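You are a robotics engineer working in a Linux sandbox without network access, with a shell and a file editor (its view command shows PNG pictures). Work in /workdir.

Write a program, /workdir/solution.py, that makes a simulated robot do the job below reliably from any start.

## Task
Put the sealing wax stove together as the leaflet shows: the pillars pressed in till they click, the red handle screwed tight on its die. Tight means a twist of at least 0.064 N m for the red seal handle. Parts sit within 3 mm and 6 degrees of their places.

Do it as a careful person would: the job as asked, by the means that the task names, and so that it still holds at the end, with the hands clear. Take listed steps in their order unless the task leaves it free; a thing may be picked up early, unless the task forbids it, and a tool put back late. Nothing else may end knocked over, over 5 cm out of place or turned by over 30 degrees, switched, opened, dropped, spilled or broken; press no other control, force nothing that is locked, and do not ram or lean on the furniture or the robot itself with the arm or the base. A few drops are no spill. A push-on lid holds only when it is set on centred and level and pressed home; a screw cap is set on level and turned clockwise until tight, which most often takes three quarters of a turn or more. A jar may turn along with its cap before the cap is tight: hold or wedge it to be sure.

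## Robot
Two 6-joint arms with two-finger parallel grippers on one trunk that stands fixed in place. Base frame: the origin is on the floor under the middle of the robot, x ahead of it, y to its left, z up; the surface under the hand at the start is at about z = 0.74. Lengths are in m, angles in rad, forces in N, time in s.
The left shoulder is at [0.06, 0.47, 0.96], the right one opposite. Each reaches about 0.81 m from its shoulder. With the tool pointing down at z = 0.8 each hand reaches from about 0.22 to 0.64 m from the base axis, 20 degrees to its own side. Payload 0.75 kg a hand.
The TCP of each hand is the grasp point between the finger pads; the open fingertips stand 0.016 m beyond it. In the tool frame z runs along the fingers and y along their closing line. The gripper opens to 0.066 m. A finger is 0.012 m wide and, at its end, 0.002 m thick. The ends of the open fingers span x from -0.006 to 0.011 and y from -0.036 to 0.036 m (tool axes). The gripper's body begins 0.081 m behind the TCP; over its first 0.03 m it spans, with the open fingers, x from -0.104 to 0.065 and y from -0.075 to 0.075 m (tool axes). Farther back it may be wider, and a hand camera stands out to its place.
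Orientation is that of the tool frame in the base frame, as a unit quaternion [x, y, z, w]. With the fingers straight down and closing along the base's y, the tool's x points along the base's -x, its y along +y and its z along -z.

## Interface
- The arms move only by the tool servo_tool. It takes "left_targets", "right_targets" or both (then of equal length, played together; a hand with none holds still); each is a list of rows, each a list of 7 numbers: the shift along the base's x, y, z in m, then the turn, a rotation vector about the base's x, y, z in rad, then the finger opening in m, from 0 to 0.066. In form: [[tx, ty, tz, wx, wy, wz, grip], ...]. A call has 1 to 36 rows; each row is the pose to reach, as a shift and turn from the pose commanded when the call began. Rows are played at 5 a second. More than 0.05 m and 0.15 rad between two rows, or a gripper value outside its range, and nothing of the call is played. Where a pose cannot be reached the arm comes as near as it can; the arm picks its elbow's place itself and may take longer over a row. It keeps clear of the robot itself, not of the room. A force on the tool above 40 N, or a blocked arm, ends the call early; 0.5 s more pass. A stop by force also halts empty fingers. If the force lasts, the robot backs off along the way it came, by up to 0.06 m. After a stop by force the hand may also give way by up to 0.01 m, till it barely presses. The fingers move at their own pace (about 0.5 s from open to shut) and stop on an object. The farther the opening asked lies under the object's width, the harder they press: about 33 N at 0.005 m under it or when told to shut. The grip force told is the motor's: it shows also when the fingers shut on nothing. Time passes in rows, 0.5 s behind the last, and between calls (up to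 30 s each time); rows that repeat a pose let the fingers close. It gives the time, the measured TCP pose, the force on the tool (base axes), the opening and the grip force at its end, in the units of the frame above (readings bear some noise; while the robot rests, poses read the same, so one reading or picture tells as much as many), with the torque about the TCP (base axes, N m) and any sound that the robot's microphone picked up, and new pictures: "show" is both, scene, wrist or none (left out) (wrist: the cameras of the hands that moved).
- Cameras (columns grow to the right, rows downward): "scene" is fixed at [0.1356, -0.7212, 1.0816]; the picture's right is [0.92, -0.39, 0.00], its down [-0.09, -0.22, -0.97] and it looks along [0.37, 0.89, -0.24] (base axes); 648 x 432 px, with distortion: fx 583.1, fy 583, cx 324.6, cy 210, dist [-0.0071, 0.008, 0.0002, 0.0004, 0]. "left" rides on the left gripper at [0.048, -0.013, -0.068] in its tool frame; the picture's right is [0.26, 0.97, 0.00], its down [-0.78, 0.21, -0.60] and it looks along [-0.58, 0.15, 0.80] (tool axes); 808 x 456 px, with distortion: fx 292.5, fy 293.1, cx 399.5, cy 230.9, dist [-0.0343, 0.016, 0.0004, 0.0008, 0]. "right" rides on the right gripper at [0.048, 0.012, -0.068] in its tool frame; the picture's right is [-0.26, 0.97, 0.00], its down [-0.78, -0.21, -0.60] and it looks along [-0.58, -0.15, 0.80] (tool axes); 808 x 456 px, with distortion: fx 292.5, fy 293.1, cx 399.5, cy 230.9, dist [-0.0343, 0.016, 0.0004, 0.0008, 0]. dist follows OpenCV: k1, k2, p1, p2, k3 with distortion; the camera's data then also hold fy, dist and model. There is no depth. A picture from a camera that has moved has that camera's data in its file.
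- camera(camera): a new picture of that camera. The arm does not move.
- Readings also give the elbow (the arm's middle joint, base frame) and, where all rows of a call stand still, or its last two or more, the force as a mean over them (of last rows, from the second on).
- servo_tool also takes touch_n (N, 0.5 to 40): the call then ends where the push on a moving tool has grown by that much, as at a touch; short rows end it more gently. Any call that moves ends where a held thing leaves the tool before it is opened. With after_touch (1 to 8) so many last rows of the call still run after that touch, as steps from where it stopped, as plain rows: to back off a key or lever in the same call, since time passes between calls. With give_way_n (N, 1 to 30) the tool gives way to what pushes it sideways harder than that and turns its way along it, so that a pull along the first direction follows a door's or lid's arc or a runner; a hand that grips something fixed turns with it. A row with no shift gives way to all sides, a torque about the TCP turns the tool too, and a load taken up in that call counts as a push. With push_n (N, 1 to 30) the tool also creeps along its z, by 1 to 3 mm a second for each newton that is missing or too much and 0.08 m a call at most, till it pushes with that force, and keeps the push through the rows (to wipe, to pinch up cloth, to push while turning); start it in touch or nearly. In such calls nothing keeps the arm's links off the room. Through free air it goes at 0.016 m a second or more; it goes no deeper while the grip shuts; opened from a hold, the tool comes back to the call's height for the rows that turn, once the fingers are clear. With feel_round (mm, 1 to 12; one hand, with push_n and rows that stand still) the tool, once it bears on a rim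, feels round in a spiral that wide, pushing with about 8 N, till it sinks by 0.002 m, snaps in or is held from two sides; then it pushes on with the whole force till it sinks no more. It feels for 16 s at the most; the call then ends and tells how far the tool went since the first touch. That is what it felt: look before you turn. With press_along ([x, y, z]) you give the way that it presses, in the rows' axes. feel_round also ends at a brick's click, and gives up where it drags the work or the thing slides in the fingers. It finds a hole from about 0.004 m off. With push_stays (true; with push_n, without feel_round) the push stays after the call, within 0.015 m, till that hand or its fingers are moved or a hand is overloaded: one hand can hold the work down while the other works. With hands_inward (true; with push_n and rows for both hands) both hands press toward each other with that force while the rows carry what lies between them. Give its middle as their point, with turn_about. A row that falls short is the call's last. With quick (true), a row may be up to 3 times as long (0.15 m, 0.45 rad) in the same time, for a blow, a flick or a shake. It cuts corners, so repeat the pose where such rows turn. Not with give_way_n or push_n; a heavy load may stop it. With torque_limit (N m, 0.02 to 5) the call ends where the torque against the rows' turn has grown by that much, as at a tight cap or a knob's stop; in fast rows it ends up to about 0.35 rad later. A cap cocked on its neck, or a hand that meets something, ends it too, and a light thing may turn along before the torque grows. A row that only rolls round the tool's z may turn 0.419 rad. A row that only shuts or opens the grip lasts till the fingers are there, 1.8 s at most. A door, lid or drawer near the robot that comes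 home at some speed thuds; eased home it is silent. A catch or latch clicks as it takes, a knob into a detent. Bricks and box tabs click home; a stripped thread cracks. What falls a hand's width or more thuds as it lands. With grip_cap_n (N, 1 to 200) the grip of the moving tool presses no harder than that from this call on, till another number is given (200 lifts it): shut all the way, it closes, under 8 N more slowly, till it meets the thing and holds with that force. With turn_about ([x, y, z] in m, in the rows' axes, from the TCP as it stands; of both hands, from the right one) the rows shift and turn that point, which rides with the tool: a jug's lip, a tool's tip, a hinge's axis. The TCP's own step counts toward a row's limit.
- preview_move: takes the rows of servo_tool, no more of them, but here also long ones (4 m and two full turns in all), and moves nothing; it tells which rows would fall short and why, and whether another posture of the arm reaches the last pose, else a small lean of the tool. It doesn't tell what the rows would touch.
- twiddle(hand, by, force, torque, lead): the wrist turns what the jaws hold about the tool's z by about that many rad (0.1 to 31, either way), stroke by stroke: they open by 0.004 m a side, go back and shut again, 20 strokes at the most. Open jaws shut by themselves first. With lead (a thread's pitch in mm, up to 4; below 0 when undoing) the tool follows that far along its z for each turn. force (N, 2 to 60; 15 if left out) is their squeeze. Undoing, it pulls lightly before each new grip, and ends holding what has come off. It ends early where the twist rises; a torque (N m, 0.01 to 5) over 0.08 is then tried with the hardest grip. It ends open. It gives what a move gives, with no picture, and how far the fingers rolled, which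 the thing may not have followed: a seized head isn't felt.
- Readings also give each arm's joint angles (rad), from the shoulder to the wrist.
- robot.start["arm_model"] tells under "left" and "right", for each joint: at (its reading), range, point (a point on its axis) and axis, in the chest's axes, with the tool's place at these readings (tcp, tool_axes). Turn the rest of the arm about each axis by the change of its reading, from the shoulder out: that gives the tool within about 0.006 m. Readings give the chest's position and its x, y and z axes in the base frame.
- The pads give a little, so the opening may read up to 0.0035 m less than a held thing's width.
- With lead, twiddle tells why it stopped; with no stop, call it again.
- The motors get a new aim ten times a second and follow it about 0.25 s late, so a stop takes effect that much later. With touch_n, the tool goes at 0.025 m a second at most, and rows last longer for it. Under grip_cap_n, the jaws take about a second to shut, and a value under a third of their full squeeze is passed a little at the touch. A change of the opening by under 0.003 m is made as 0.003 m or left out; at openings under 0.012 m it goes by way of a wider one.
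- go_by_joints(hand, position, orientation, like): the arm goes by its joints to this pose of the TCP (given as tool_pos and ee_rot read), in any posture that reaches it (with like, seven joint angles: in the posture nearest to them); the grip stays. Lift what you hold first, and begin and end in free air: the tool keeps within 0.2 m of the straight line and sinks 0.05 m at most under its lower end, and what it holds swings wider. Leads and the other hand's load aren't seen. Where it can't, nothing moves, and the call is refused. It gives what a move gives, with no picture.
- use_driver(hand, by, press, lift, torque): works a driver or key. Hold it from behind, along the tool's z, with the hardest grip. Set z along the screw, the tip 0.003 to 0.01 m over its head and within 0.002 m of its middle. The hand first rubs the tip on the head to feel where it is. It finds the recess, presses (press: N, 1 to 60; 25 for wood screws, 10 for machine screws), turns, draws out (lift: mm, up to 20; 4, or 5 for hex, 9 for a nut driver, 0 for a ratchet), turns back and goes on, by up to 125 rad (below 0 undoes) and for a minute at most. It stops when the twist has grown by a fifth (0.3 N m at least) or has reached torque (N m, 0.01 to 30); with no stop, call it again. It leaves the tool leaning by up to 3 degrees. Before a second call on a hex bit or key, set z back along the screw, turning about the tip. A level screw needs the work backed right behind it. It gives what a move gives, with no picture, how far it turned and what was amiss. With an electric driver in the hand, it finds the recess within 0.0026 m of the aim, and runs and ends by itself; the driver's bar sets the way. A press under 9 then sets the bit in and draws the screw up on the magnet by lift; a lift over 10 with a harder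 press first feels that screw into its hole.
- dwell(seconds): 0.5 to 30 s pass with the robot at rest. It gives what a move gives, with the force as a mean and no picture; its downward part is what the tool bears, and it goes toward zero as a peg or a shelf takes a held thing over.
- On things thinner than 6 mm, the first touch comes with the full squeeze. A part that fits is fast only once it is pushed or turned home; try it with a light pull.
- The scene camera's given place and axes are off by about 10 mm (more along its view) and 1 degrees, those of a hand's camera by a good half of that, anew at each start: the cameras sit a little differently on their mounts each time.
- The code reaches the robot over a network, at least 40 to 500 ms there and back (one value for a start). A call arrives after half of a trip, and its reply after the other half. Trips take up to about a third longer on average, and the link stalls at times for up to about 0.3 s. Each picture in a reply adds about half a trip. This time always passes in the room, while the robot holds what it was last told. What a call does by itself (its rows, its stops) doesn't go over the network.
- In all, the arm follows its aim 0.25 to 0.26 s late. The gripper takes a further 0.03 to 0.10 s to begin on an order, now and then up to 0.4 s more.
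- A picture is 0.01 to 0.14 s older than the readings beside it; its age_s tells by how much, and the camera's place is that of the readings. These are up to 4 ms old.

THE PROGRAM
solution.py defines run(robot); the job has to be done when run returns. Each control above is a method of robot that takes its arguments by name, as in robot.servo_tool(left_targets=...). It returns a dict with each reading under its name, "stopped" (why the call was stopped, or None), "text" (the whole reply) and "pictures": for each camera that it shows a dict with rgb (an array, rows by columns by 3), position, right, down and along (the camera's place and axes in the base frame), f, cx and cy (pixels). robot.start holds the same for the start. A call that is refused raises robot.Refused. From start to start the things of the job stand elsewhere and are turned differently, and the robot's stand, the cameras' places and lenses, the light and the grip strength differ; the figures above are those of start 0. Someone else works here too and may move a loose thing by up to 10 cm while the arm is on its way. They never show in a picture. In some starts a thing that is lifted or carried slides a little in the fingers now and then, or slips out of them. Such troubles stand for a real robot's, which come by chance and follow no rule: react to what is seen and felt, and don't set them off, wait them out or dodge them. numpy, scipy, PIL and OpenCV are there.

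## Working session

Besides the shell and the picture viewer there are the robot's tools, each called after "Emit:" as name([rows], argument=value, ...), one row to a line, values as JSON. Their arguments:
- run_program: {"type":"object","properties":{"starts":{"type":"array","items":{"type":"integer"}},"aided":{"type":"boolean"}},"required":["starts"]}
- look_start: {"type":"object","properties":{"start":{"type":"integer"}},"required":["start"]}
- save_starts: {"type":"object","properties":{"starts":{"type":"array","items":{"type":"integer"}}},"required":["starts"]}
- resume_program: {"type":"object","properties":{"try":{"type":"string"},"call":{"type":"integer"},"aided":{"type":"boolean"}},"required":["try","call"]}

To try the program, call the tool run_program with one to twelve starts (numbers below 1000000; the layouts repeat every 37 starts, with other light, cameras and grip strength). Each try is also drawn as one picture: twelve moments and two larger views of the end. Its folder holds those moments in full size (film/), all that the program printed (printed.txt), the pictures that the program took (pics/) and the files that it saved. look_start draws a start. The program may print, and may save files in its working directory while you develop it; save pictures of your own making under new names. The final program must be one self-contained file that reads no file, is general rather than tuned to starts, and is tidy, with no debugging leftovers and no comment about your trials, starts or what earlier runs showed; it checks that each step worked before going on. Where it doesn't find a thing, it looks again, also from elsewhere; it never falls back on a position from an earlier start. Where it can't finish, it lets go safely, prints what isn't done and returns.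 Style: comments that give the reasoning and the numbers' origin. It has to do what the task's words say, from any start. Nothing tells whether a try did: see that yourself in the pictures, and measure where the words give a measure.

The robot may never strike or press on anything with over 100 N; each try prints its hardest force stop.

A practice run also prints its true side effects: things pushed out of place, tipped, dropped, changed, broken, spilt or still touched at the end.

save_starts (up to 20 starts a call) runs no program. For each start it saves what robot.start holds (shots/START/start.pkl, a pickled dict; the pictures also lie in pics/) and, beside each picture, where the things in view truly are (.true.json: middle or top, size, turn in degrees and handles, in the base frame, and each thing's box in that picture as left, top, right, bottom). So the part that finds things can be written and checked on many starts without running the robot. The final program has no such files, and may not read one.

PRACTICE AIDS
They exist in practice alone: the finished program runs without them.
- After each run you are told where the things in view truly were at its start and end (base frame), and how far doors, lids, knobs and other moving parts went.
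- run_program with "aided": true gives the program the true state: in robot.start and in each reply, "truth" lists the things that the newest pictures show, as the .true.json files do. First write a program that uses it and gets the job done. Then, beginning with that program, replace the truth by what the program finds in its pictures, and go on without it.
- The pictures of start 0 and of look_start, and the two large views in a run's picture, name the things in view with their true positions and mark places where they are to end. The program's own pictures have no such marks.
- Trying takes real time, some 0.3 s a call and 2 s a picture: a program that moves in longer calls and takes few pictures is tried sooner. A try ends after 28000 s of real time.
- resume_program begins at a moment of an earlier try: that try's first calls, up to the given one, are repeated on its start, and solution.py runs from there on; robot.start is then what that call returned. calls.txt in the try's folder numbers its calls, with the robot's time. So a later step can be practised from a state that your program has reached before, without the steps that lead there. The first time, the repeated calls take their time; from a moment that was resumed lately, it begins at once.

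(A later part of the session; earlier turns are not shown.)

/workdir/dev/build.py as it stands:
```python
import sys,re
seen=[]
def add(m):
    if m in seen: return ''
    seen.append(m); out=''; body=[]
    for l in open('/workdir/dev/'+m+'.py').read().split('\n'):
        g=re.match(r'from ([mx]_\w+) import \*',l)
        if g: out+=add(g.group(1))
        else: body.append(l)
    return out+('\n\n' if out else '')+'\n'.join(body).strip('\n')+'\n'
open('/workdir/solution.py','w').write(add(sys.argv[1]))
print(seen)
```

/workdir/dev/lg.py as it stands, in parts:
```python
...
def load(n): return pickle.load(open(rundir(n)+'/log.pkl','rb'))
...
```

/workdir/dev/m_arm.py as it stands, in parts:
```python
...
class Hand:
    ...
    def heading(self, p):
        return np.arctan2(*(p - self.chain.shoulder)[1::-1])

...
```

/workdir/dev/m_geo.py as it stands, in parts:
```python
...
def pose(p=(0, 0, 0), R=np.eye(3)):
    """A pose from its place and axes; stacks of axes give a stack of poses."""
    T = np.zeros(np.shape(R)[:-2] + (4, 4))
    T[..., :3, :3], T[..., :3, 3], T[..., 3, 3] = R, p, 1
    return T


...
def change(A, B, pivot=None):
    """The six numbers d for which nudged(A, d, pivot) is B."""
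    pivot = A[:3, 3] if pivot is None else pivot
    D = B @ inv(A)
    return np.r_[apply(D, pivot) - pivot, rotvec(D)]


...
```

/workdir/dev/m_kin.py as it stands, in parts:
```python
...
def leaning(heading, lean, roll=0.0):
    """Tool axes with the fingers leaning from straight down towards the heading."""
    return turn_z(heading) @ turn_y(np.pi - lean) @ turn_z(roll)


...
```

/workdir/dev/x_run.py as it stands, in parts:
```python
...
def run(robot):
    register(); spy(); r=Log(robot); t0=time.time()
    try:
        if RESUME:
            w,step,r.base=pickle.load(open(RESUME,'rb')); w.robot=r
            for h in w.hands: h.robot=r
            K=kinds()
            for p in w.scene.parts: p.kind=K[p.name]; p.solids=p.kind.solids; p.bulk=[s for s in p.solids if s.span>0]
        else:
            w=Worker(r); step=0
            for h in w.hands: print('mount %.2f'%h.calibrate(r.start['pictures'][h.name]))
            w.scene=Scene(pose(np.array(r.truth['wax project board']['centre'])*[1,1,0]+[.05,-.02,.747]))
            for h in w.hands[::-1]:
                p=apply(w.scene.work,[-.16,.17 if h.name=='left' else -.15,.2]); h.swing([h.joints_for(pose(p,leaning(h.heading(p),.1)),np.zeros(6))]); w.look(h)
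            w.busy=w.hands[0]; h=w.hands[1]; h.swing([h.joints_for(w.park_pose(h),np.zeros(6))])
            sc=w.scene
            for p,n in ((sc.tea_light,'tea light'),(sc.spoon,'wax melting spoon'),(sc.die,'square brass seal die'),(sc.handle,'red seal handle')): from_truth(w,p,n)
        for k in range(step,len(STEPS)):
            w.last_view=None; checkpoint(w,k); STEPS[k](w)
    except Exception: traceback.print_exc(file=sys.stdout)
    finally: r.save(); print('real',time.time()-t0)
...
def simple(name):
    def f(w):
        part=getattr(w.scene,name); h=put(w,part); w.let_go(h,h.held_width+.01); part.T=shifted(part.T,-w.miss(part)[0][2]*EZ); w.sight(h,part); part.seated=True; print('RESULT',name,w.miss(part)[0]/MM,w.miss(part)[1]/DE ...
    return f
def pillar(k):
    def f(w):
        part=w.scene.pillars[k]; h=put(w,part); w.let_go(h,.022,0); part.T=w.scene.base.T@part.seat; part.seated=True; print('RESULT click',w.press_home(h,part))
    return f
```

```bash
cd /workdir; sed -n 48,72p runs/010_start5/printed.txt | cut -c1-230; echo ...; sed -n 138,168p runs/010_start5/printed.txt | cut -c1-230; echo; sed -n 40,60p runs/010_start2/printed.txt | cut -c1-230
```

```text
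34 look 115/0.74 inn [ 0.1 -0.  -0.4 -0.1  0.  -0. ] base 206/0.81 [ 0.6 -0.   1.   0.4  0.1 -0.3]
     sight True 218/0.58 moved [ 0.3 -0.2 -0.4 -0.6  0.1  0.2] handle foot [ 101.  -124.5    9.4] axis [ -7.6 -56.    9.5] yaw -97 true [  96. -156.   12.] t83 y151.0
35 move r t50.3 off [-1.5  1.1  0.1  0.1  0.2 -0. ] F [-15.9, -5.8, 5.5] g44.3 q [0.3 1.1 1.1 1.  0.9 1.3]
36 grip r t51.5 off [ 1.4 -0.   0.3 -0.3  0.   0. ] F [-17.1, -3.9, 6.0] g26.1 q [0.3 1.1 1.  1.  0.9 1.3]
37 move r t53.0 off [-0.9 -0.5 -2.3 -0.1 -0.1  0. ] F [14.3, 4.4, -9.0] g26.1 q [0.3 1.  1.1 1.  1.  1.4]
38 look 52/0.78 inn [ 0.1 -0.2  0.2 -0.  -0.1  0.1] base 286/0.81 [ 0.6 -0.   0.4  0.3 -0.  -0.3]
     held 196/0.76 slid [-0.8 -0.1  3.1 -0.7  1.3  0.7] miss [126.1 -52.5  20.1] 81.2 true [  96. -156.   50.] t83 y152.0
40 move r t61.0 off [ 1.   0.3  0.1 -0.1 -0.3  0.1] F [0.5, 1.1, 3.5] g25.9 q [ 0.7  0.7  1.3  0.4  0.8 -0.9]
41 look 192/0.90 inn [ 0.4 -0.7 -1.1  0.2 -0.2 -0. ] base 285/0.65 [-0.4  0.5  0.3  0.2  0.   0.1]
     held 193/0.51 slid [-1.1  0.2  1.3  0.5  1.6 -0.6] miss [ 2.8 -0.8 32.4] 1.7 true [-23. -70.  93.] t1 y-86.0
42 move r t62.8 off [ 0.6  0.3  0.4 -0.  -0.1 -0.1] F [2.4, 2.4, 4.2] g25.9 q [ 0.7  0.7  1.3  0.5  0.7 -1. ]
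43 look 100/0.85 inn [ 0.1 -0.2 -0.1 -0.  -0.   0.1] base 296/0.69 [-0.6  0.5  0.1  0.2  0.1  0.2]
     held 195/0.52 slid [ 0.3 -0.1 -0.3 -0.2 -0.5  0.2] miss [ 0.7  0.3 14.7] 0.5 true [-24. -70.  75.] t1 y-86.0
44 move r t65.0 off [ 1.9  0.9  4.9  0.6 -0.3 -0.6] F [2.5, 2.6, 6.8] g25.9 q [ 0.7  0.7  1.3  0.5  0.7 -1. ]
45 look 26/0.55 inn [-0.1 -0.  -0.1 -0.   0.   0.1] base 290/0.73 [-0.4  0.2 -0.   0.1  0.1  0.1]
     held 194/0.46 slid [-0.1  0.1  0.1  0.   1.1 -0. ] miss [2.  0.9 8.9] 0.4 true [-23. -69.  69.] t0 y-87.0
   >> peck handle [-23. -69.  69.] 0 -87.0 die [-26. -71.  21.] 0 0.0 base [ 0. -0. 37.] -90.0 torque [-0.23, 0.28, 0.17] lag [-2. -1.  3. -3. -2.  8.] 32.9
46 move r t67.4 off [ 0.5 -0.4  1.2 -0.  -0.1 -0.2] F [3.4, 1.9, 3.9] g25.9 q [ 0.7  0.7  1.4  0.5  0.7 -1.1]
47 look 26/0.53 inn [ 0.1  0.   0.1  0.  -0.  -0. ] base 298/0.78 [-0.3  0.3  0.   0.1  0.   0.2]
     held 197/0.52 slid [ 0.3 -0.1 -0.4 -0.1 -1.2  0.1] miss [-0.7 -0.5  5.5] 1.2 true [-26. -71.  65.] t1 y-87.0
   >> peck handle [-26. -71.  65.] 1 -87.0 die [-26. -71.  21.] 0 0.0 base [ 0. -0. 37.] -90.0 torque [-0.19, 0.23, 0.11] lag [  1.   3.   3. -12.   4.   9.] 32.9
first stroke 1.9000000000000006
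48 move r t70.4 off [ 1.2 -0.7  0.9 -0.1 -0.  -0. ] F [-8.2, -11.7, 2.2] g25.9 q [ 0.8  0.7  1.4 -0.2  0.5  0.2]
   >> turn handle [-25. -70.  64.] 0 -123.0 die [-25. -70.  21.] 0 -3.0 base [ 0. -0. 37.] -90.0 torque [0.29, -0.13, -0.01] lag [-4.  6. 11.  4.  4. -8.] 32.6
49 move r t72.8 off [ 1.5 -1.6  0.6 -0.2 -0.   0.2] F [-9.2, -14.5, 2.1] g25.9 q [ 1.   0.8  1.2 -0.6  0.9  1.2]
...
   >> open handle [-21. -66.  60.] 0 -24.0 die [-21. -66.  21.] 0 1.0 base [ 4.  4. 37.] -89.0 torque [0.23, -0.22, 0.06] lag [ -1. -17.  65.   0. -29.   8.] 0.2
89 move r t184.1 off [ 0.9  0.5  1.1  0.2  0.1 -0. ] F [-17.6, -17.2, -0.6] g35.8 q [ 0.8  1.1  0.6  0.1  1.5 -1.2]
90 grip r t185.3 off [ 0.3 -0.1  0.1  0.  -0.   0. ] F [-11.1, -10.3, -0.4] g26.3 q [ 0.8  1.1  0.5  0.1  1.5 -1.2]
   >> shut handle [-25. -67.  61.] 6 -25.0 die [-21. -67.  23.] 6 1.0 base [ 4.  4. 37.] -89.0 torque [0.22, -0.17, 0.01] lag [ -1.  21. -11.  -1.  12.   2.] 33.5
91    !! None stopped in row 10 (right hand): the torque grew by the amount asked; the commanded pose is now the measured one
91 move r t189.8 off [ 1.5  4.6  6.5 -1.2 -0.9 87.8] F [3.6, 3.5, -0.4] g25.9 q [ 0.8  0.9  0.8 -0.   1.2 -0.1]
   >> stroke limit 0.10 handle [-21. -63.  65.] 3 -86.0 die [-20. -65.  26.] 3 0.0 base [ 4.  4. 37.] -89.0 torque [0.06, -0.14, 0.01] lag [0. 0. 0. 0. 0. 0.] 32.9
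   turned 61.112259772250056
92 grip r t191.0 off [-1.3 -1.1 -0.3 -0.2  0.6  0.5] F [-12.6, -11.7, -1.7] g36.0 q [ 0.8  0.9  0.8 -0.   1.3 -0.1]
   >> open handle [-20. -66.  60.] 0 -83.0 die [-20. -66.  21.] 0 2.0 base [ 4.  4. 37.] -89.0 torque [0.2, -0.3, 0.0] lag [ -2.   2.  -4.   7.  13. -12.] 0.1
93 move r t194.9 off [ 2.7  2.3 14.1  1.2  0.6  0. ] F [-19.0, -16.6, -0.3] g36.0 q [ 0.7  1.1  0.5  0.2  1.5 -1.2]
94 grip r t196.2 off [ 2.   1.1  4.4  0.3 -0.4  0.2] F [14.3, 11.0, 10.0] g0.0 q [ 0.7  1.1  0.5  0.2  1.5 -1.2]
   >> shut handle [-20. -66.  60.] 1 -83.0 die [-20. -66.  22.] 1 2.0 base [ 4.  4. 37.] -89.0 torque [-0.26, 0.2, 0.06] lag [  -8.   42. -107.   19.   73.    0.] 26.1
95 move r t201.6 off [ 4.2  7.  24.8  0.7 -2.3  6.9] F [-3.4, -4.6, 7.8] g0.0 q [ 0.9  1.2  0.2 -0.2  1.7  1.4]
   >> stroke limit 0.15 handle [-21. -66.  60.] 1 -84.0 die [-21. -66.  22.] 1 1.0 base [ 4.  4. 37.] -89.0 torque [0.34, -0.05, 0.07] lag [0. 0. 0. 0. 0. 0.] 25.7
   turned 142.0596788229796
96 grip r t202.7 off [-1.9 -0.4 -3.1 -0.5  0.3  0.1] F [0.6, 0.6, 6.0] g35.8 q [ 0.9  1.2  0.3 -0.2  1.7  1.4]
   >> open handle [-27. -74.  62.] 13 -83.0 die [-22. -67.  24.] 13 1.0 base [ 4.  4. 37.] -89.0 torque [-0.02, 0.14, 0.03] lag [  3. -18.  46.  -2. -18.   4.] 0.1
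97 move r t208.1 off [-4.9  3.8  2.8  0.5 -0.6  0.6] F [-18.5, -15.4, 0.3] g35.8 q [ 0.8  1.   0.6  0.1  1.4 -1.2]
98 look 133/0.84 inn [-0.3  0.4  0.1 -0.   0.  -0.1] base 508/0.52 [3.7 3.5 0.2 0.1 0.5 0.9]
     sight False 223/0.23 moved [ 0. -0.  0.  0.  0.  0.] handle foot [-22.3 -68.5  28.9] axis [-1.3 -1.7 57.3] yaw -36 true [ -7. -74.  62.] t19 y-87.0
99 grip r t210.0 off [ 3.9 -3.9 -1.5 -0.   0.  -0.6] F [-17.0, -15.3, 0.4] g0.0 q [ 0.8  1.   0.6  0.1  1.4 -1.2]
   >> shut handle [ -7. -74.  63.] 18 -87.0 die [-17. -67.  26.] 18 1.0 base [ 4.  4. 37.] -89.0 torque [0.2, -0.21, -0.08] lag [  2. -14.  57.  -3. -33.  -3.] 25.1
100 move r t216.4 off [-1.  -0.6 -0.4 -0.3 -0.1 -0.2] F [1.6, 2.5, 0.8] g0.0 q [ 0.9  1.2  0.3 -0.2  1.7  1.5]
   >> stroke limit 0.23 handle [ -7. -74.  63.] 18 -87.0 die [-17. -67.  26.] 18 1.0 base [ 4.  4. 37.] -89.0 torque [-0.19, 0.11, -0.02] lag [  1. -16.  69.  -1. -26.   4.] 26.4
   turned 149.162220789691
101 grip r t217.5 off [ -2.8  -1.5 -10.3  -0.7   0.6   0.1] F [7.3, 9.5, -2.5] g36.0 q [ 0.9  1.2  0.3 -0.2  1.7  1.5]
   >> open handle [ -7. -74.  63.] 19 -87.0 die [-17. -67.  26.] 19 1.0 base [ 4.  4. 37.] -89.0 torque [-0.13, 0.13, -0.01] lag [  3. -26. 124.  -1. -53.   9.] 0.0
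103 move r t223.8 off [-0.5 -0.7  0.3  0.3 -0.3 -0. ] F [-18.0, -16.2, 0.6] g36.0 q [ 0.8  1.   0.6  0.1  1.4 -1.2]
104 grip r t224.9 off [-0.1 -0.1 -0.  -0.1  0.2  0.1] F [-18.9, -17.4, 0.1] g0.0 q [ 0.8  1.   0.6  0.1  1.5 -1.2]
   >> shut handle [ 19. -67.  31.] 79 -87.0 die [-19. -67.  24.] 79 43.0 base [ 4.  4. 37.] -89.0 torque [0.26, -0.17, -0.02] lag [ -0.   0.  33.  -1. -14.  -4.] 25.7

28 move r t40.5 off [ 0.5 -1.  -0.9  0.1  0.2 -0.1] F [7.5, 4.8, 1.9] g33.1 q [ 0.5 -0.5  2.3  0.   1.2  0. ]
29 move l t45.5 off [15.  22.6 21.3 -4.6  2.3  8.4] F [-3.3, 11.7, 4.5] g44.1 q [-1.3  0.7  1.4  0.9  1.1  1.1]
30 look 139/0.82 inn [ 1.1 -0.8  0.1  0.5 -0.4  0.1] base 139/0.93 [ 0.3  0.1  0.3  0.1 -0.2  0. ]
     sight True 150/0.78 moved [-0.5 -0.4  0.6 -0.   1.2 -0. ] handle foot [-85.  -47.8   8.3] axis [-56.6  -1.9   8.9] yaw -180 true [-118.  -49.   12.] t83 y69.0
31 move l t47.2 off [-17.9  18.3  52.8  -4.4   0.4   7.9] F [-2.2, 6.7, 4.7] g44.1 q [-1.3  0.7  1.4  0.9  1.1  1.1]
32 look 132/0.82 inn [-0.1  0.1 -0.  -0.   0.   0.1] base 139/0.94 [ 0.4  0.   0.2  0.1 -0.2  0. ]
     sight True 153/0.78 moved [ 0.  -0.1 -0.1  0.  -0.  -0. ] handle foot [-84.9 -47.9   8.2] axis [-56.6  -1.9   8.9] yaw -180 true [-118.  -49.   12.] t83 y69.0
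33 move l t48.9 off [-28.1  10.1  67.2  -4.6   0.1   6.1] F [-3.4, 12.3, 5.8] g44.1 q [-1.3  0.8  1.4  0.9  1.   1.1]
34 grip l t50.0 off [ 2.  -1.9  0.7 -0.7 -0.5  0.1] F [-1.9, 7.5, 3.8] g0.0 q [-1.3  0.8  1.4  1.   1.   1.1]
35 grip l t51.6 off [ 0.5  0.2  0.3 -0.1 -0.1  0.3] F [0.1, -1.2, 0.5] g44.5 q [-1.3  0.8  1.4  1.   1.   1.1]
36 move l t53.0 off [ 4.5 -3.7  7.3 -1.5 -0.5  0. ] F [3.3, -15.4, -5.4] g44.5 q [-1.4  0.7  1.4  0.9  1.1  1.1]
Traceback (most recent call last):
  File "solution.py", line 1561, in run
    w.last_view=None; checkpoint(w,k); STEPS[k](w)
                                       ~~~~~~~~^^^
  File "solution.py", line 1587, in handle
    plan=w.plan(part,part.T,w.seat_goals(part)); w.pick(part,plan)
                                                 ~~~~~~^^^^^^^^^^^
  File "solution.py", line 1360, in pick
    self.close_on(hand, part, grasp, plan.width)
    ~~~~~~~~~~~~~^^^^^^^^^^^^^^^^^^^^^^^^^^^^^^^
```

```bash
cd /workdir; python - <<'E'
import pickle,numpy as np
np.set_printoptions(precision=3,suppress=True,linewidth=200)
b,rec=pickle.load(open('runs/010_start2/log.pkl','rb'))
for i,(n,k,o,t) in enumerate(rec):
    if n in('servo_tool','go_by_joints') and 30<i<48:
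        print(i,n,len(k.get('left_targets',k.get('right_targets',[]))),'left' if 'left_targets' in k else 'right',o.get('left_tool_pos'),o.get('left_joint angles'),o.get('right_tool_pos'),o['text'][:200].replace('\n',' | '))
E
cat dev/lg.py; ls runs/010_start5/pics | head -30
```

```text
31 servo_tool 4 left [0.3222, -0.0058, 0.8366] [1.326, 0.749, 0.0, 1.393, -0.923, 1.065, -1.103] [0.2604, -0.3505, 0.9881] time: 47.2 | left_tool_pos: [0.3222, -0.0058, 0.8366] | left_ee_rot: [0.918, 0.098, 0.383, 0.014] | left_contact_force: [-2.2, 6.7, 4.7] | left_torque: [0.14, 0.15, 0.19] | left_grip_width: 0.0441 | left_finger_f
33 servo_tool 8 left [0.328, -0.0136, 0.8357] [1.319, 0.766, 0.0, 1.365, -0.939, 1.049, -1.129] [0.2603, -0.3507, 0.988] time: 48.9 | left_tool_pos: [0.328, -0.0136, 0.8357] | left_ee_rot: [0.918, 0.083, 0.387, 0.021] | left_contact_force: [-3.4, 12.3, 5.8] | left_torque: [0.1, 0.41, 0.19] | left_grip_width: 0.0441 | left_finger_fo
34 servo_tool 1 left [0.33, -0.0155, 0.8364] [1.318, 0.768, 0.0, 1.365, -0.951, 1.04, -1.115] [0.2603, -0.3507, 0.9879] time: 50.0 | left_tool_pos: [0.33, -0.0155, 0.8364] | left_ee_rot: [0.916, 0.086, 0.39, 0.027] | left_contact_force: [-1.9, 7.5, 3.8] | left_mean force: [-2.28, 6.04, 4.99] | left_torque: [-0.09, 0.09, -0.15] | l
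35 servo_tool 1 left [0.3305, -0.0153, 0.8367] [1.318, 0.768, 0.0, 1.363, -0.951, 1.042, -1.11] [0.2602, -0.3508, 0.9879] time: 51.6 | left_tool_pos: [0.3305, -0.0153, 0.8367] | left_ee_rot: [0.916, 0.089, 0.391, 0.027] | left_contact_force: [0.1, -1.2, 0.5] | left_mean force: [-0.61, 3.58, 0.51] | left_torque: [0.01, 0.06, 0.13] | 
36 servo_tool 3 left [0.3061, -0.0206, 0.8716] [1.368, 0.695, 0.0, 1.374, -0.929, 1.1, -1.11] [0.2601, -0.3509, 0.9878] time: 53.0 | left_tool_pos: [0.3061, -0.0206, 0.8716] | left_ee_rot: [0.914, 0.094, 0.394, 0.039] | left_contact_force: [3.3, -15.4, -5.4] | left_torque: [-0.16, -0.01, -0.23] | left_grip_width: 0.0445 | left_fin
import pickle,cv2,numpy as np,glob
from scipy.spatial.transform import Rotation as Rot
np.set_printoptions(precision=4,suppress=True,linewidth=170)
def rundir(n): return sorted(glob.glob(f'/workdir/runs/{n:03d}_*'))[0]
def load(n): return pickle.load(open(rundir(n)+'/log.pkl','rb'))
def img(p): return cv2.imdecode(np.frombuffer(p['png'],np.uint8),1)
def mont(ims,cols,path,labels=None,scale=1):
    ims=[cv2.resize(i,None,fx=scale,fy=scale,interpolation=cv2.INTER_CUBIC if scale>1 else cv2.INTER_AREA) for i in ims]
    h=max(i.shape[0] for i in ims); w=max(i.shape[1] for i in ims); rows=-(-len(ims)//cols)
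    M=np.zeros((h*rows,w*cols,3),np.uint8)
    for k,i in enumerate(ims):
        y,x=k//cols*h,k%cols*w
        M[y:y+i.shape[0],x:x+i.shape[1]]=i if i.ndim==3 else i[...,None]
        if labels is not None: cv2.putText(M,str(labels[k]),(x+4,y+16),0,.55,(0,255,255),1,cv2.LINE_AA)
    cv2.imwrite('/workdir/v/'+path,M)
def pic(L,k,h=None):
    P=L[k][2]['pictures']; return img(P[h or next(iter(P))])
def gam(i,g=.6): return (255*(i/255.)**g).astype(np.uint8)
def sheet(n,ks,cols,name,scale=1,g=.7):
    L=load(n); mont([gam(pic(L,k),g) for k in ks],cols,name,ks,scale)
000_left.json
000_left.png
000_right.json
000_right.png
000_scene.json
000_scene.png
003_right.json
003_right.png
007_left.json
007_left.png
012_right.json
012_right.png
015_right.json
015_right.png
017_right.json
017_right.png
022_right.json
022_right.png
024_right.json
024_right.png
027_right.json
027_right.png
029_right.json
029_right.png
032_right.json
032_right.png
036_right.json
036_right.png
039_right.json
039_right.png
```

```bash
cd /workdir; python - <<'E'
import pickle,numpy as np
np.set_printoptions(precision=3,suppress=True,linewidth=200)
b,rec=pickle.load(open('runs/010_start2/log.pkl','rb'))
for i in (29,33): print(rec[i][2]['text'], list(rec[i][2].keys()))
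b,rec=pickle.load(open('runs/010_start5/log.pkl','rb'))
for i in (91,95): print(rec[i][2]['text'][-500:])
E
ls runs/010_start2/film; cat runs/010_start2/calls.txt | sed -n 28,38p | cut -c1-200
```

```text
time: 45.5
left_tool_pos: [0.3211, -0.0032, 0.8362]
left_ee_rot: [0.919, 0.102, 0.381, 0.009]
left_contact_force: [-3.3, 11.7, 4.5]
left_torque: [0.1, 0.23, 0.14]
left_grip_width: 0.0441
left_finger_force: 0.1
left_joint angles: [1.326, 0.747, 0.0, 1.395, -0.915, 1.075, -1.105]
left_elbow: [0.12, 0.23, 1.1401]
left hand out of reach, approached as far as the arm can: row 21 (row 21: the arm would meet the robot's body; short by 0.011 m and 0.052 rad)
right_tool_pos: [0.2606, -0.3504, 0.9882]
right_ee_rot: [-0.259, 0.964, 0.016, 0.053]
right_contact_force: [6.1, 4.1, 1.7]
right_torque: [0.11, -0.02, -0.05]
right_grip_width: 0.0331
right_finger_force: 0.0
right_joint angles: [0.536, -0.464, 0.0, 2.264, 0.003, 1.229, 0.009]
right_elbow: [-0.01, -0.5109, 1.255]
left joints allow a turn about the tool's z of: [1.92, -4.014]
chest position: [0.0, -0.0001, 0.96]
chest axes: [[1.0, 0.0, 0.0], [0.0, 1.0, 0.0], [0.0, 0.0, 1.0]] ['stopped', 'text', 'time', 'left_tool_pos', 'left_ee_rot', 'left_contact_force', 'left_torque', 'left_grip_width', 'left_finger_force', 'left_joint angles', 'left_elbow', 'left hand out of reach, approached as far as the arm can', 'right_tool_pos', 'right_ee_rot', 'right_contact_force', 'right_torque', 'right_grip_width', 'right_finger_force', 'right_joint angles', 'right_elbow', "left joints allow a turn about the tool's z of", 'chest position', 'chest axes', 'truth', 'pictures']
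time: 48.9
left_tool_pos: [0.328, -0.0136, 0.8357]
left_ee_rot: [0.918, 0.083, 0.387, 0.021]
left_contact_force: [-3.4, 12.3, 5.8]
left_torque: [0.1, 0.41, 0.19]
left_grip_width: 0.0441
left_finger_force: 0.1
left_joint angles: [1.319, 0.766, 0.0, 1.365, -0.939, 1.049, -1.129]
left_elbow: [0.122, 0.227, 1.1351]
left hand out of reach, approached as far as the arm can: row 2 (row 2: the arm would meet the robot's body; short by 0.011 m and 0.017 rad)
right_tool_pos: [0.2603, -0.3507, 0.988]
right_ee_rot: [-0.259, 0.964, 0.016, 0.053]
right_contact_force: [4.0, 4.9, 0.9]
right_torque: [0.06, 0.02, -0.02]
right_grip_width: 0.0331
right_finger_force: 0.1
right_joint angles: [0.534, -0.464, 0.0, 2.265, 0.003, 1.23, 0.009]
right_elbow: [-0.01, -0.5109, 1.255]
left joints allow a turn about the tool's z of: [1.92, -4.189]
chest position: [0.0, -0.0001, 0.96]
chest axes: [[1.0, 0.0, 0.0], [0.0, 1.0, 0.0], [0.0, 0.0, 1.0]] ['stopped', 'text', 'time', 'left_tool_pos', 'left_ee_rot', 'left_contact_force', 'left_torque', 'left_grip_width', 'left_finger_force', 'left_joint angles', 'left_elbow', 'left hand out of reach, approached as far as the arm can', 'right_tool_pos', 'right_ee_rot', 'right_contact_force', 'right_torque', 'right_grip_width', 'right_finger_force', 'right_joint angles', 'right_elbow', "left joints allow a turn about the tool's z of", 'chest position', 'chest axes', 'truth', 'pictures']
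act_force: [3.6, 3.5, -0.4]
right_torque: [0.06, -0.14, 0.01]
right_grip_width: 0.0259
right_finger_force: 32.9
right_joint angles: [0.808, 0.937, 0.0, 0.799, -0.033, 1.241, -0.103]
right_elbow: [0.251, -0.2701, 1.09]
right joints allow a turn about the tool's z of: [3.142, -2.793]
chest position: [-0.0001, 0.0002, 0.9599]
chest axes: [[1.0, 0.0, 0.0], [0.0, 1.0, 0.0], [0.0, 0.0, 1.0]]
stopped in row 10 (right hand): the torque grew by the amount asked; the commanded pose is now the measured one
0.34, -0.05, 0.07]
right_grip_width: 0.0
right_finger_force: 25.7
right_joint angles: [0.873, 1.189, 0.0, 0.246, -0.236, 1.656, 1.36]
right_elbow: [0.2529, -0.2399, 1.0171]
right hand out of reach, approached as far as the arm can: row 23 (row 23: joint 2 at its end (1 is at the shoulder); short by 0.002 m and 0.122 rad)
right joints allow a turn about the tool's z of: [1.571, -4.363]
chest position: [-0.0002, 0.0002, 0.9599]
chest axes: [[1.0, 0.0, 0.0001], [0.0, 1.0, 0.0], [-0.0001, 0.0, 1.0]]
00_0s.png
01_7s.png
02_14s.png
03_14s.png
04_20s.png
05_26s.png
06_33s.png
07_41s.png
08_46s.png
09_46s.png
10_52s.png
11_53s.png
28 40.5 s servo_tool
29 45.5 s servo_tool
30 45.8 s camera
31 47.2 s servo_tool
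32 47.5 s camera
33 48.9 s servo_tool
34 50.0 s servo_tool
35 51.6 s servo_tool
36 53.0 s servo_tool
```

View /workdir/runs/010_start2/film.png

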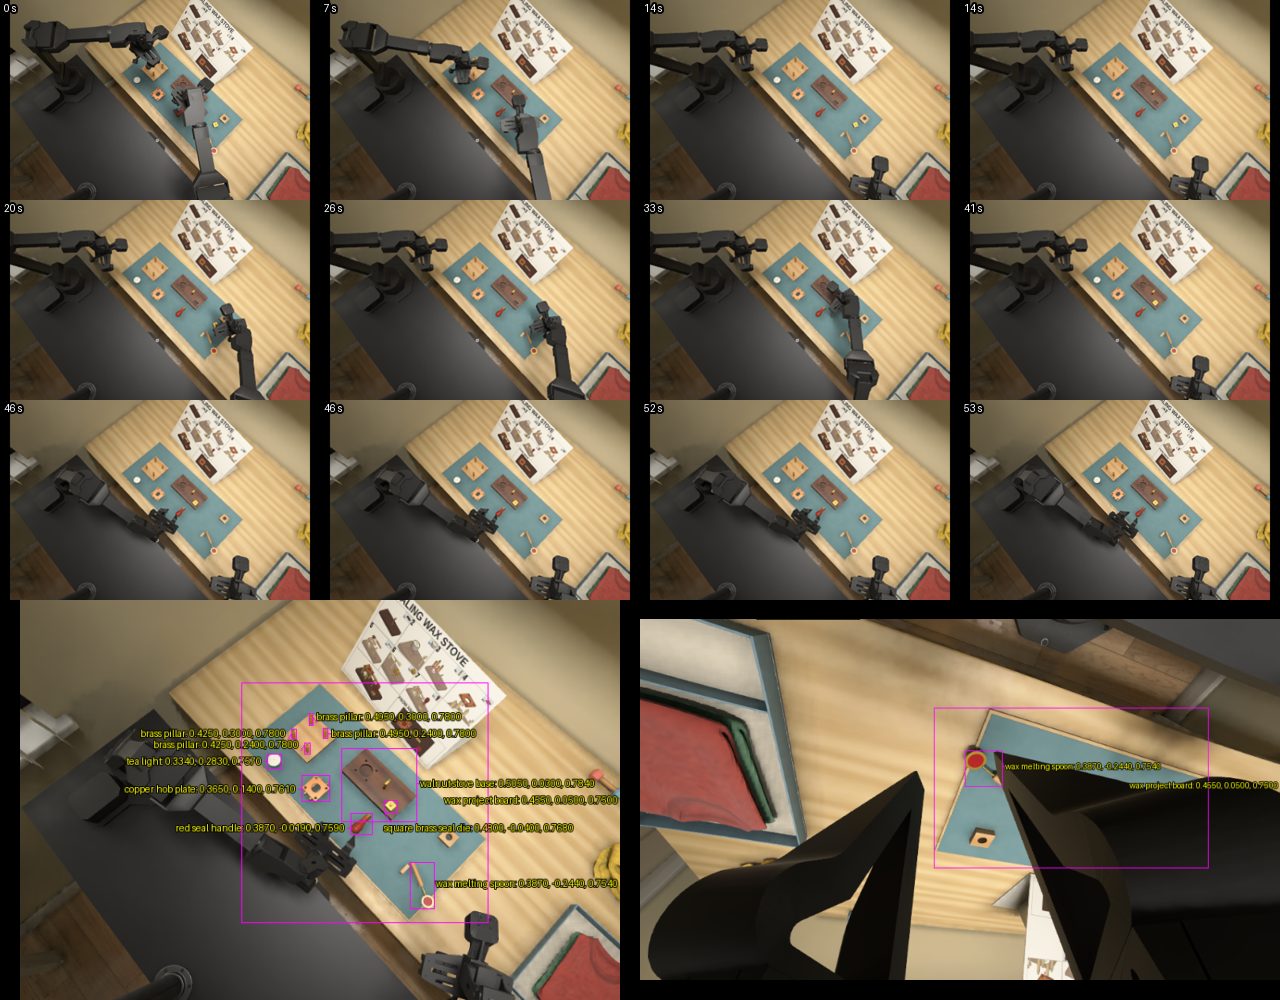

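```bash
cd /workdir/dev; cat > x_7.py <<'E'
from x_run import *
RESUME=None
def deck(w):
    r=w.robot
    for h in w.hands:
        s=1 if h.name=='left' else -1
        def prev(poses,tag):
            rows=[change(h.command,T).tolist()+[.03] for T in poses]
            try: t=r.preview_move(**{h.name+'_targets':rows})['text']
            except r.Refused as e: t='REF '+str(e)
            print(h.name,tag,t[:420].replace('\n',' | '))
        for y in (0,.15,.3):
            R=lambda p: leaning(h.heading(np.array(p)),0)
            prev([pose((x,s*y,.80),R((x,s*y,0))) for x in np.arange(.34,.165,-.005)],'in y=%.2f from .34 by 5mm z=.80'%y)
        for y in (0,.15):
            prev([pose((.15,s*y,z),R((.15,s*y,0))) for z in np.arange(.93,.76,-.005)],'down y=%.2f from .93 by 5mm'%y)
        prev([pose((x,s*.47,.80),R((x,s*.47,0))) for x in np.arange(.40,.225,-.005)],'in y=.47 from .40')
        prev([pose((x,s*.05,.76),leaning(0,.8,np.pi)) for x in np.arange(.46,.285,-.005)],'lean cam up from .46')
        prev([pose((x,s*.05,.76),leaning(0,.8,0)) for x in np.arange(.46,.285,-.005)],'lean cam low from .46')
STEPS=[deck,simple('tea_light'),pillar(0),pillar(1),pillar(2),pillar(3),simple('hob'),simple('spoon')]
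E
python build.py x_7
```

```text
['x_7', 'x_run', 'm_work', 'm_scene', 'm_plan', 'm_arm', 'm_kin', 'm_fit', 'm_model', 'm_view', 'm_geo']
```

Emit:
run_program(starts=[2,5], aided=true)

```text
start 2: the program ran to its end; ended at 230 s after 185 calls; force stops 0; side effects: none; picture: runs/011_start2/film.png
truly, at the start (base frame, m): tea light middle [0.334, 0.283, 0.757], turned -111.0 degrees; copper hob plate middle [0.365, 0.14, 0.761], turned -90.0 degrees; wax melting spoon middle [0.387, -0.244, 0.754], turned 64.0 degrees; square brass seal die middle [0.474, -0.199, 0.76], turned -25.0 degrees; brass pillar middle [0.425, 0.24, 0.78], turned 90.0 degrees; brass pillar middle [0.425, 0.3, 0.78], turned 90.0 degrees; brass pillar middle [0.495, 0.24, 0.78], turned 90.0 degrees; brass pillar middle [0.495, 0.3, 0.78], turned 90.0 degrees; red seal handle middle [0.387, -0.019, 0.759], turned 67.0 degrees; wax project board middle [0.455, 0.05, 0.75], turned -90.0 degrees; walnut stove base middle [0.505, 0.03, 0.784], turned -90.0 degrees
truly, at the end (base frame, m): tea light middle [0.504, 0.082, 0.765], turned -121.0 degrees; copper hob plate middle [0.503, 0.082, 0.812], turned -89.0 degrees; wax melting spoon middle [0.504, 0.038, 0.814], turned -90.0 degrees; square brass seal die middle [0.474, -0.199, 0.76], turned -25.0 degrees; brass pillar middle [0.524, 0.103, 0.787], turned 73.0 degrees; brass pillar middle [0.482, 0.102, 0.787], turned 76.0 degrees; brass pillar middle [0.525, 0.061, 0.787], turned 65.0 degrees; brass pillar middle [0.483, 0.06, 0.787], turned 75.0 degrees; red seal handle middle [0.386, -0.018, 0.759], turned 74.0 degrees; walnut stove base middle [0.504, 0.031, 0.784], turned -90.0 degrees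; wax project board middle [0.455, 0.05, 0.75], turned -90.0 degrees; wax stove leaflet middle [0.765, 0.159, 0.873], turned -97.0 degrees
true [-118. -274.    7.] t6 y64.0
170 move r t206.0 off [-0.8 -0.6 -0.6  0.2  0.1 -0. ] F [15.2, 12.9, -6.4] g28.9 q [ 0.7  1.   1.1 -0.2  1.7  2.8]
171 look 77/0.66 inn [ 0.  -0.2 -0.4  0.2  0.1 -0.1] base 0/0.00 [-0.9  1.4 -0.1 -0.   0.   0.4]
     sight True 459/0.46 moved [ 0.3 -0.1 -0.8  0.6 -0.1 -0. ] spoon foot [-135.2 -311.9    1.9] axis [ 0.6  4.1 57.1] yaw 64 true [-118. -274.    7.] t6 y64.0
172 move r t207.8 off [-0.8  0.9 -1.1 -0.2  0.4  0.1] F [13.2, 12.0, -7.0] g28.9 q [ 0.7  0.9  1.2 -0.2  1.7  2.8]
173 grip r t209.0 off [ 0.5 -0.2  0.6  0.3 -0.3 -0. ] F [12.4, 11.8, -1.2] g10.3 q [ 0.7  0.9  1.2 -0.2  1.7  2.8]
174 move r t210.6 off [-2.3 -1.7 -1.  -0.4  0.6 -0.1] F [4.6, 4.6, -6.9] g10.3 q [ 0.7  0.9  1.2 -0.2  1.7  2.8]
175 look 25/0.88 inn [-0.2 -0.3  0.3 -0.1  0.2  0.1] base 0/0.00 [-0.9  1.4 -0.1 -0.   0.   0.4]
     held 236/0.55 slid [ 0.4  1.1 -2.2 -0.5  1.4  1.3] miss [-138.1 -362.9  -15.9] 3.9 true [-121. -276.   47.] t9 y64.0
177 move r t220.8 off [ 3.8  2.3  3.8  0.5 -0.8 -0.1] F [-6.3, -6.7, 2.6] g10.3 q [ 0.7  0.9  0.8  0.5  0.9 -1.1]
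178 look 213/0.93 inn [ 0.1 -0.3 -2.   0.   0.1  0. ] base 393/0.53 [-1.1  1.6  0.2 -0.1 -0.1  0.3]
     held 236/0.51 slid [ 0.   0.1  0.5  0.1 -0.  -0.5] miss [ 4.6  2.  34.7] 1.0 true [  4.  13. 100.] t4 y-89.0
179 move r t222.9 off [ 2.2 -0.8 -1.9 -0.1 -0.2  0.1] F [-0.3, 0.1, 4.7] g10.3 q [ 0.7  1.   0.9  0.5  0.9 -1.1]
180 look 218/0.92 inn [ 0.3 -0.1  0.   0.1  0.  -0.1] base 609/0.70 [-1.   1.5  0.  -0.  -0.   0.4]
     held 249/0.45 slid [-0.6 -0.6  2.2  0.5 -1.  -0.6] miss [ 3.   1.3 10.8] 1.3 true [ 2. 11. 77.] t5 y-89.0
181 move r t225.6 off [ 0.2 -1.  -2.6 -0.1  0.2 -0. ] F [-15.5, -14.2, 3.0] g10.3 q [ 0.7  1.   0.9  0.5  0.9 -1.1]
182 look 210/0.89 inn [-0.1 -0.  -0.  -0.1 -0.1  0.1] base 663/0.69 [-0.9  1.5 -0.  -0.   0.   0.3]
     held 244/0.46 slid [ 0.3  0.5 -0.5  1.5  0.7 -1.1] miss [-0.3 -1.8  0.3] 2.0 true [-1.  8. 68.] t5 y-90.0
183 grip r t228.1 off [-0.5 -0.2  0.  -0.1  0.2  0.2] F [-10.2, -7.9, -0.3] g21.3 q [ 0.7  1.   0.8  0.5  0.9 -1.1]
184 move r t229.3 off [ 1.  -0.8 -4.6 -0.3  0.2  0. ] F [16.9, 14.4, -4.1] g21.3 q [ 0.7  0.9  1.   0.5  0.9 -1.1]
185 look 186/0.91 inn [-0.5 -0.3 -1.  -0.1  0.2 -0.1] base 460/0.71 [-0.9  1.5  0.1 -0.1  0.   0.4]
     sight True 348/0.45 moved [ 0.7 -1.3  1.2 -0.2  3.4 -1.3] spoon foot [-1.2 48.4 59.2] axis [ 1.6  1.1 57.3] yaw -91 true [-1.  8. 67.] t0 y-90.0
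RESULT spoon [ 0.  -3.2  1.3] 1.8435710254313527
real 442.6657483577728

start 5: the program ran to its end; ended at 212 s after 182 calls; force stops 0; side effects: none; picture: runs/011_start5/film.png
truly, at the start (base frame, m): tea light middle [0.301, 0.262, 0.757], turned -123.0 degrees; copper hob plate middle [0.365, 0.14, 0.761], turned -90.0 degrees; wax melting spoon middle [0.335, -0.137, 0.754], turned -40.0 degrees; square brass seal die middle [0.393, -0.042, 0.76], turned 50.0 degrees; brass pillar middle [0.425, 0.24, 0.78], turned 90.0 degrees; brass pillar middle [0.425, 0.3, 0.78], turned 90.0 degrees; brass pillar middle [0.495, 0.24, 0.78], turned 90.0 degrees; brass pillar middle [0.495, 0.3, 0.78], turned 90.0 degrees; red seal handle middle [0.602, -0.126, 0.759], turned 149.0 degrees; wax project board middle [0.455, 0.05, 0.75], turned -90.0 degrees; walnut stove base middle [0.505, 0.03, 0.784], turned -90.0 degrees
truly, at the end (base frame, m): tea light middle [0.504, 0.081, 0.765], turned -120.0 degrees; copper hob plate middle [0.504, 0.082, 0.812], turned -90.0 degrees; wax melting spoon middle [0.504, 0.036, 0.815], turned -90.0 degrees; square brass seal die middle [0.393, -0.042, 0.76], turned 50.0 degrees; brass pillar middle [0.525, 0.102, 0.788], turned 73.0 degrees; brass pillar middle [0.483, 0.102, 0.787], turned 92.0 degrees; brass pillar middle [0.525, 0.06, 0.788], turned 62.0 degrees; brass pillar middle [0.483, 0.06, 0.787], turned 62.0 degrees; red seal handle middle [0.6, -0.126, 0.759], turned 154.0 degrees; walnut stove base middle [0.504, 0.031, 0.784], turned -90.0 degrees; wax project board middle [0.455, 0.05, 0.75], turned -90.0 degrees; wax stove leaflet middle [0.793, 0.105, 0.873], turned -102.0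 degrees
.5] g29.0 q [-1.2  1.   1.   0.3  0.6 -0.6]
168 look 201/0.88 inn [-0.4 -0.2 -0.2 -0.1 -0.  -0. ] base 112/0.90 [-1.3  0.7 -0.  -0.1 -0.  -0. ]
     sight True 458/0.47 moved [-0.4  0.   0.2  1.2 -0.7  0.1] spoon foot [-204.5 -137.7    1.4] axis [ 4.3 -3.4 57. ] yaw -40 true [-170. -167.    7.] t6 y-40.0
169 move l t195.3 off [ 0.4  0.3  0.6  0.2 -0.   0.3] F [-6.0, 18.0, 3.4] g29.0 q [-1.2  1.1  0.9  0.3  0.7 -0.6]
170 grip l t196.4 off [-0.1 -1.1  0.2 -0.4 -0.  -0.3] F [1.7, -3.3, 3.7] g10.4 q [-1.2  1.1  0.9  0.3  0.7 -0.6]
171 move l t197.8 off [ 0.8 -0.9  1.1  0.  -0.2 -0. ] F [2.8, -6.1, -6.9] g10.4 q [-1.2  1.   0.8  0.3  0.8 -0.6]
172 look 73/0.89 inn [-0.5 -0.7  0.4 -0.2  0.1  0. ] base 277/0.84 [-0.7  0.4 -0.8 -0.  -0.   0.1]
     held 322/0.57 slid [-0.5  0.5  0.9  3.3  0.6 -2.8] miss [-204.1 -191.4  -14.4] 7.6 true [-169. -170.   50.] t8 y-40.0
173 move l t202.4 off [ 2.   3.5 -1.5  0.2 -0.   0.3] F [-1.8, 1.5, 3.2] g10.4 q [-0.6  0.8  1.1 -0.6  0.9  1.3]
174 look 83/0.91 inn [ 0.3  0.6 -0.3  0.1 -0.1 -0. ] base 476/0.87 [-0.7  1.  -0.4 -0.1  0.   0.1]
     held 321/0.53 slid [ 0.1  0.   0.1 -0.2  0.1 -0. ] miss [ 2.   3.7 31.1] 0.6 true [ 1.  9. 99.] t1 y-90.0
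175 move l t204.2 off [ 1.3  0.8 -0.1  0.4 -0.2  0.4] F [1.5, -0.8, 3.1] g10.4 q [-0.6  0.8  1.1 -0.6  0.9  1.3]
176 look 100/0.91 inn [ 0.   0.  -0.1 -0.   0.   0.1] base 515/0.88 [-0.6  1.  -0.5 -0.1 -0.   0. ]
     held 320/0.57 slid [-0.  -0.1 -0.2 -0.4 -0.2  0.2] miss [ 0.9  1.  13.2] 0.6 true [ 0.  7. 81.] t1 y-90.0
177 move l t206.7 off [ 0.2  0.1  0.2 -0.  -0.3  0. ] F [1.1, -0.8, 3.5] g10.4 q [-0.6  0.9  1.1 -0.6  0.9  1.3]
178 look 117/0.89 inn [-0.1 -0.1 -0.2 -0.  -0.  -0. ] base 480/0.92 [-0.6  1.  -0.3 -0.  -0.1 -0. ]
     held 321/0.49 slid [-0.1 -0.  -0.2  0.3 -0.2 -0.1] miss [ 0.1 -0.   3.2] 0.4 true [-1.  5. 72.] t1 y-91.0
179 move l t208.4 off [ 0.1  0.3 -0.5 -0.1 -0.   0.1] F [-4.5, 4.0, 3.4] g10.4 q [-0.6  0.9  1.1 -0.6  0.9  1.3]
180 grip l t209.6 off [ 0.  -0.1 -0.1  0.  -0.   0. ] F [-8.6, 6.7, 2.6] g21.4 q [-0.6  0.9  1.1 -0.6  0.9  1.3]
181 move l t211.0 off [ 1.6 -2.6  3.8 -0.2 -0.4  0.3] F [13.1, -10.2, -4.9] g21.4 q [-0.6  0.8  1.2 -0.6  0.9  1.3]
182 look 133/0.89 inn [-0.1  0.1 -0.2  0.   0.  -0. ] base 476/0.86 [-0.5  0.8 -0.3 -0.1 -0.1 -0. ]
     sight True 353/0.46 moved [ 0.1  0.4  0.6  0.4 -3.1 -0. ] spoon foot [-0.1 51.6 58.3] axis [-3.1 -0.2 57.2] yaw -90 true [-1.  6. 68.] t2 y-90.0
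RESULT spoon [0.4 0.7 0.7] 3.109899490649638
real 445.1486747264862
```

```bash
cd /workdir; grep -E "^(left|right) (in|down|lean)" runs/011_start2/printed.txt | cut -c1-330; grep -E "RESULT|plan|!!|--- step" runs/011_start2/printed.txt runs/011_start5/printed.txt | cut -c1-150 | sed 's/runs.011_//'
```

```text
left in y=0.00 from .34 by 5mm z=.80 left hand would fall short: row 1, 2, 3, 4, 5, 6, 7, 8, 9, 10, 11, 12, 13, 14, 15, 16, 17, 18, 19, 20, 21, 22, 23, 24, 25, 26, 27, 28, 29, 30, 31, 32, 33, 34, 35 (row 1: the arm would meet the other arm; short by 0.042 m and 0.052 rad; no clear posture reaches the last pose from here)
left in y=0.15 from .34 by 5mm z=.80 left hand would fall short: row 23, 24, 25, 26, 27, 28, 29, 30, 31, 32, 33, 34, 35 (row 23: the arm would meet the robot's body; short by 0.007 m and 0.017 rad; no clear posture reaches the last pose from here)
left in y=0.30 from .34 by 5mm z=.80 left hand would fall short: row 24, 25, 26, 27, 28, 29, 30, 31, 32, 33, 34, 35 (row 24: the arm would meet the robot's body; short by 0.006 m and 0.017 rad; no clear posture reaches the last pose from here)
left down y=0.00 from .93 by 5mm left hand would fall short: row 17, 18, 19, 20, 21, 22, 23, 24, 25, 26, 27, 28, 29, 30, 31, 32, 33, 34, 35 (row 17: the arm would meet the robot's body; short by 0.003 m and 0.0 rad; no clear posture reaches the last pose from here)
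left down y=0.15 from .93 by 5mm left hand would fall short: row 17, 18, 19, 20, 21, 22, 23, 24, 25, 26, 27, 28, 29, 30, 31, 32, 33, 34, 35 (row 17: the arm would meet the robot's body; short by 0.003 m and 0.0 rad; no clear posture reaches the last pose from here)
left in y=.47 from .40 every row is in reach
left lean cam up from .46 left hand would fall short: row 27, 28, 29, 30, 31, 32, 33, 34, 35, 36 (row 27: the arm would meet the robot's body; short by 0.007 m and 0.0 rad; no clear posture reaches the last pose from here)
left lean cam low from .46 left hand would fall short: row 32, 33, 34, 35, 36 (row 32: the arm would meet the robot's body; short by 0.008 m and 0.0 rad; another posture of the arm reaches the last pose)
right in y=0.00 from .34 by 5mm z=.80 right hand would fall short: row 23, 24, 25, 26, 27, 28, 29, 30, 31, 32, 33, 34, 35 (row 23: the arm would meet the robot's body; short by 0.007 m and 0.017 rad; no clear posture reaches the last pose from here)
right in y=0.15 from .34 by 5mm z=.80 right hand would fall short: row 23, 24, 25, 26, 27, 28, 29, 30, 31, 32, 33, 34, 35 (row 23: the arm would meet the robot's body; short by 0.007 m and 0.017 rad; no clear posture reaches the last pose from here)
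right in y=0.30 from .34 by 5mm z=.80 right hand would fall short: row 24, 25, 26, 27, 28, 29, 30, 31, 32, 33, 34, 35 (row 24: the arm would meet the robot's body; short by 0.006 m and 0.017 rad; no clear posture reaches the last pose from here)
right down y=0.00 from .93 by 5mm right hand would fall short: row 18, 19, 20, 21, 22, 23, 24, 25, 26, 27, 28, 29, 30, 31, 32, 33, 34, 35 (row 18: the arm would meet the robot's body; short by 0.008 m and 0.0 rad; no clear posture reaches the last pose from here)
right down y=0.15 from .93 by 5mm right hand would fall short: row 18, 19, 20, 21, 22, 23, 24, 25, 26, 27, 28, 29, 30, 31, 32, 33, 34, 35 (row 18: the arm would meet the robot's body; short by 0.008 m and 0.0 rad; no clear posture reaches the last pose from here)
right in y=.47 from .40 every row is in reach
right lean cam up from .46 right hand would fall short: row 26, 27, 28, 29, 30, 31, 32, 33, 34, 35, 36 (row 26: the arm would meet the robot's body; short by 0.003 m and 0.0 rad; no clear posture reaches the last pose from here)
right lean cam low from .46 right hand would fall short: row 32, 33, 34, 35, 36 (row 32: the arm would meet the robot's body; short by 0.008 m and 0.0 rad; another posture of the arm reaches the last pose)
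start2/printed.txt:--- step 0 call 10 t 16.5
start2/printed.txt:--- step 1 call 26 t 16.5
start2/printed.txt:plan tea light left 0.3001866938664539
start2/printed.txt:RESULT tea_light [-0.2 -0.  -0.5] 1.4229841244600887
start2/printed.txt:--- step 2 call 46 t 49.9
start2/printed.txt:plan pillar left 0.040324953286610725
start2/printed.txt:66    !! snap None
start2/printed.txt:RESULT click True
start2/printed.txt:--- step 3 call 69 t 77.8
start2/printed.txt:plan pillar left 0.018822971432349705
start2/printed.txt:90    !! snap None
start2/printed.txt:RESULT click True
start2/printed.txt:--- step 4 call 93 t 108.2
start2/printed.txt:plan pillar left 0.008543603939025094
start2/printed.txt:115    !! snap None
start2/printed.txt:RESULT click True
start2/printed.txt:--- step 5 call 118 t 138.7
start2/printed.txt:plan pillar left 0.026003007666254973
start2/printed.txt:140    !! snap None
start2/printed.txt:RESULT click True
start2/printed.txt:--- step 6 call 143 t 168.3
start2/printed.txt:plan hob left 0.148016918883779
start2/printed.txt:RESULT hob [-0.5  0.7 -0.3] 0.19045343392506844
start2/printed.txt:--- step 7 call 161 t 190.1
start2/printed.txt:plan spoon right 1.2383882459413666
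start2/printed.txt:plan spoon right 1.1653394543360494
start2/printed.txt:RESULT spoon [ 0.  -3.2  1.3] 1.8435710254313527
start5/printed.txt:--- step 0 call 10 t 16.4
start5/printed.txt:--- step 1 call 26 t 16.4
start5/printed.txt:plan tea light left 0.35466325605966414
start5/printed.txt:RESULT tea_light [ 0.1 -0.1 -1.1] 0.42353245597034295
start5/printed.txt:--- step 2 call 44 t 44.3
start5/printed.txt:plan pillar left 0.03468956760908242
start5/printed.txt:RESULT click False
start5/printed.txt:--- step 3 call 67 t 71.6
start5/printed.txt:plan pillar left 0.0250565425281428
start5/printed.txt:RESULT click False
start5/printed.txt:--- step 4 call 93 t 103.0
start5/printed.txt:plan pillar left 0.01131626047271217
start5/printed.txt:116    !! snap None
start5/printed.txt:RESULT click True
start5/printed.txt:--- step 5 call 119 t 134.9
start5/printed.txt:plan pillar left 0.030935742376104657
start5/printed.txt:141    !! snap None
start5/printed.txt:RESULT click True
start5/printed.txt:--- step 6 call 144 t 164.2
start5/printed.txt:plan hob left 0.14012105776003797
start5/printed.txt:RESULT hob [-0.4  0.7  0.4] 1.6327344819595033
start5/printed.txt:--- step 7 call 164 t 188.4
start5/printed.txt:plan spoon left 0.9534362345183183
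start5/printed.txt:RESULT spoon [0.4 0.7 0.7] 3.109899490649638
```

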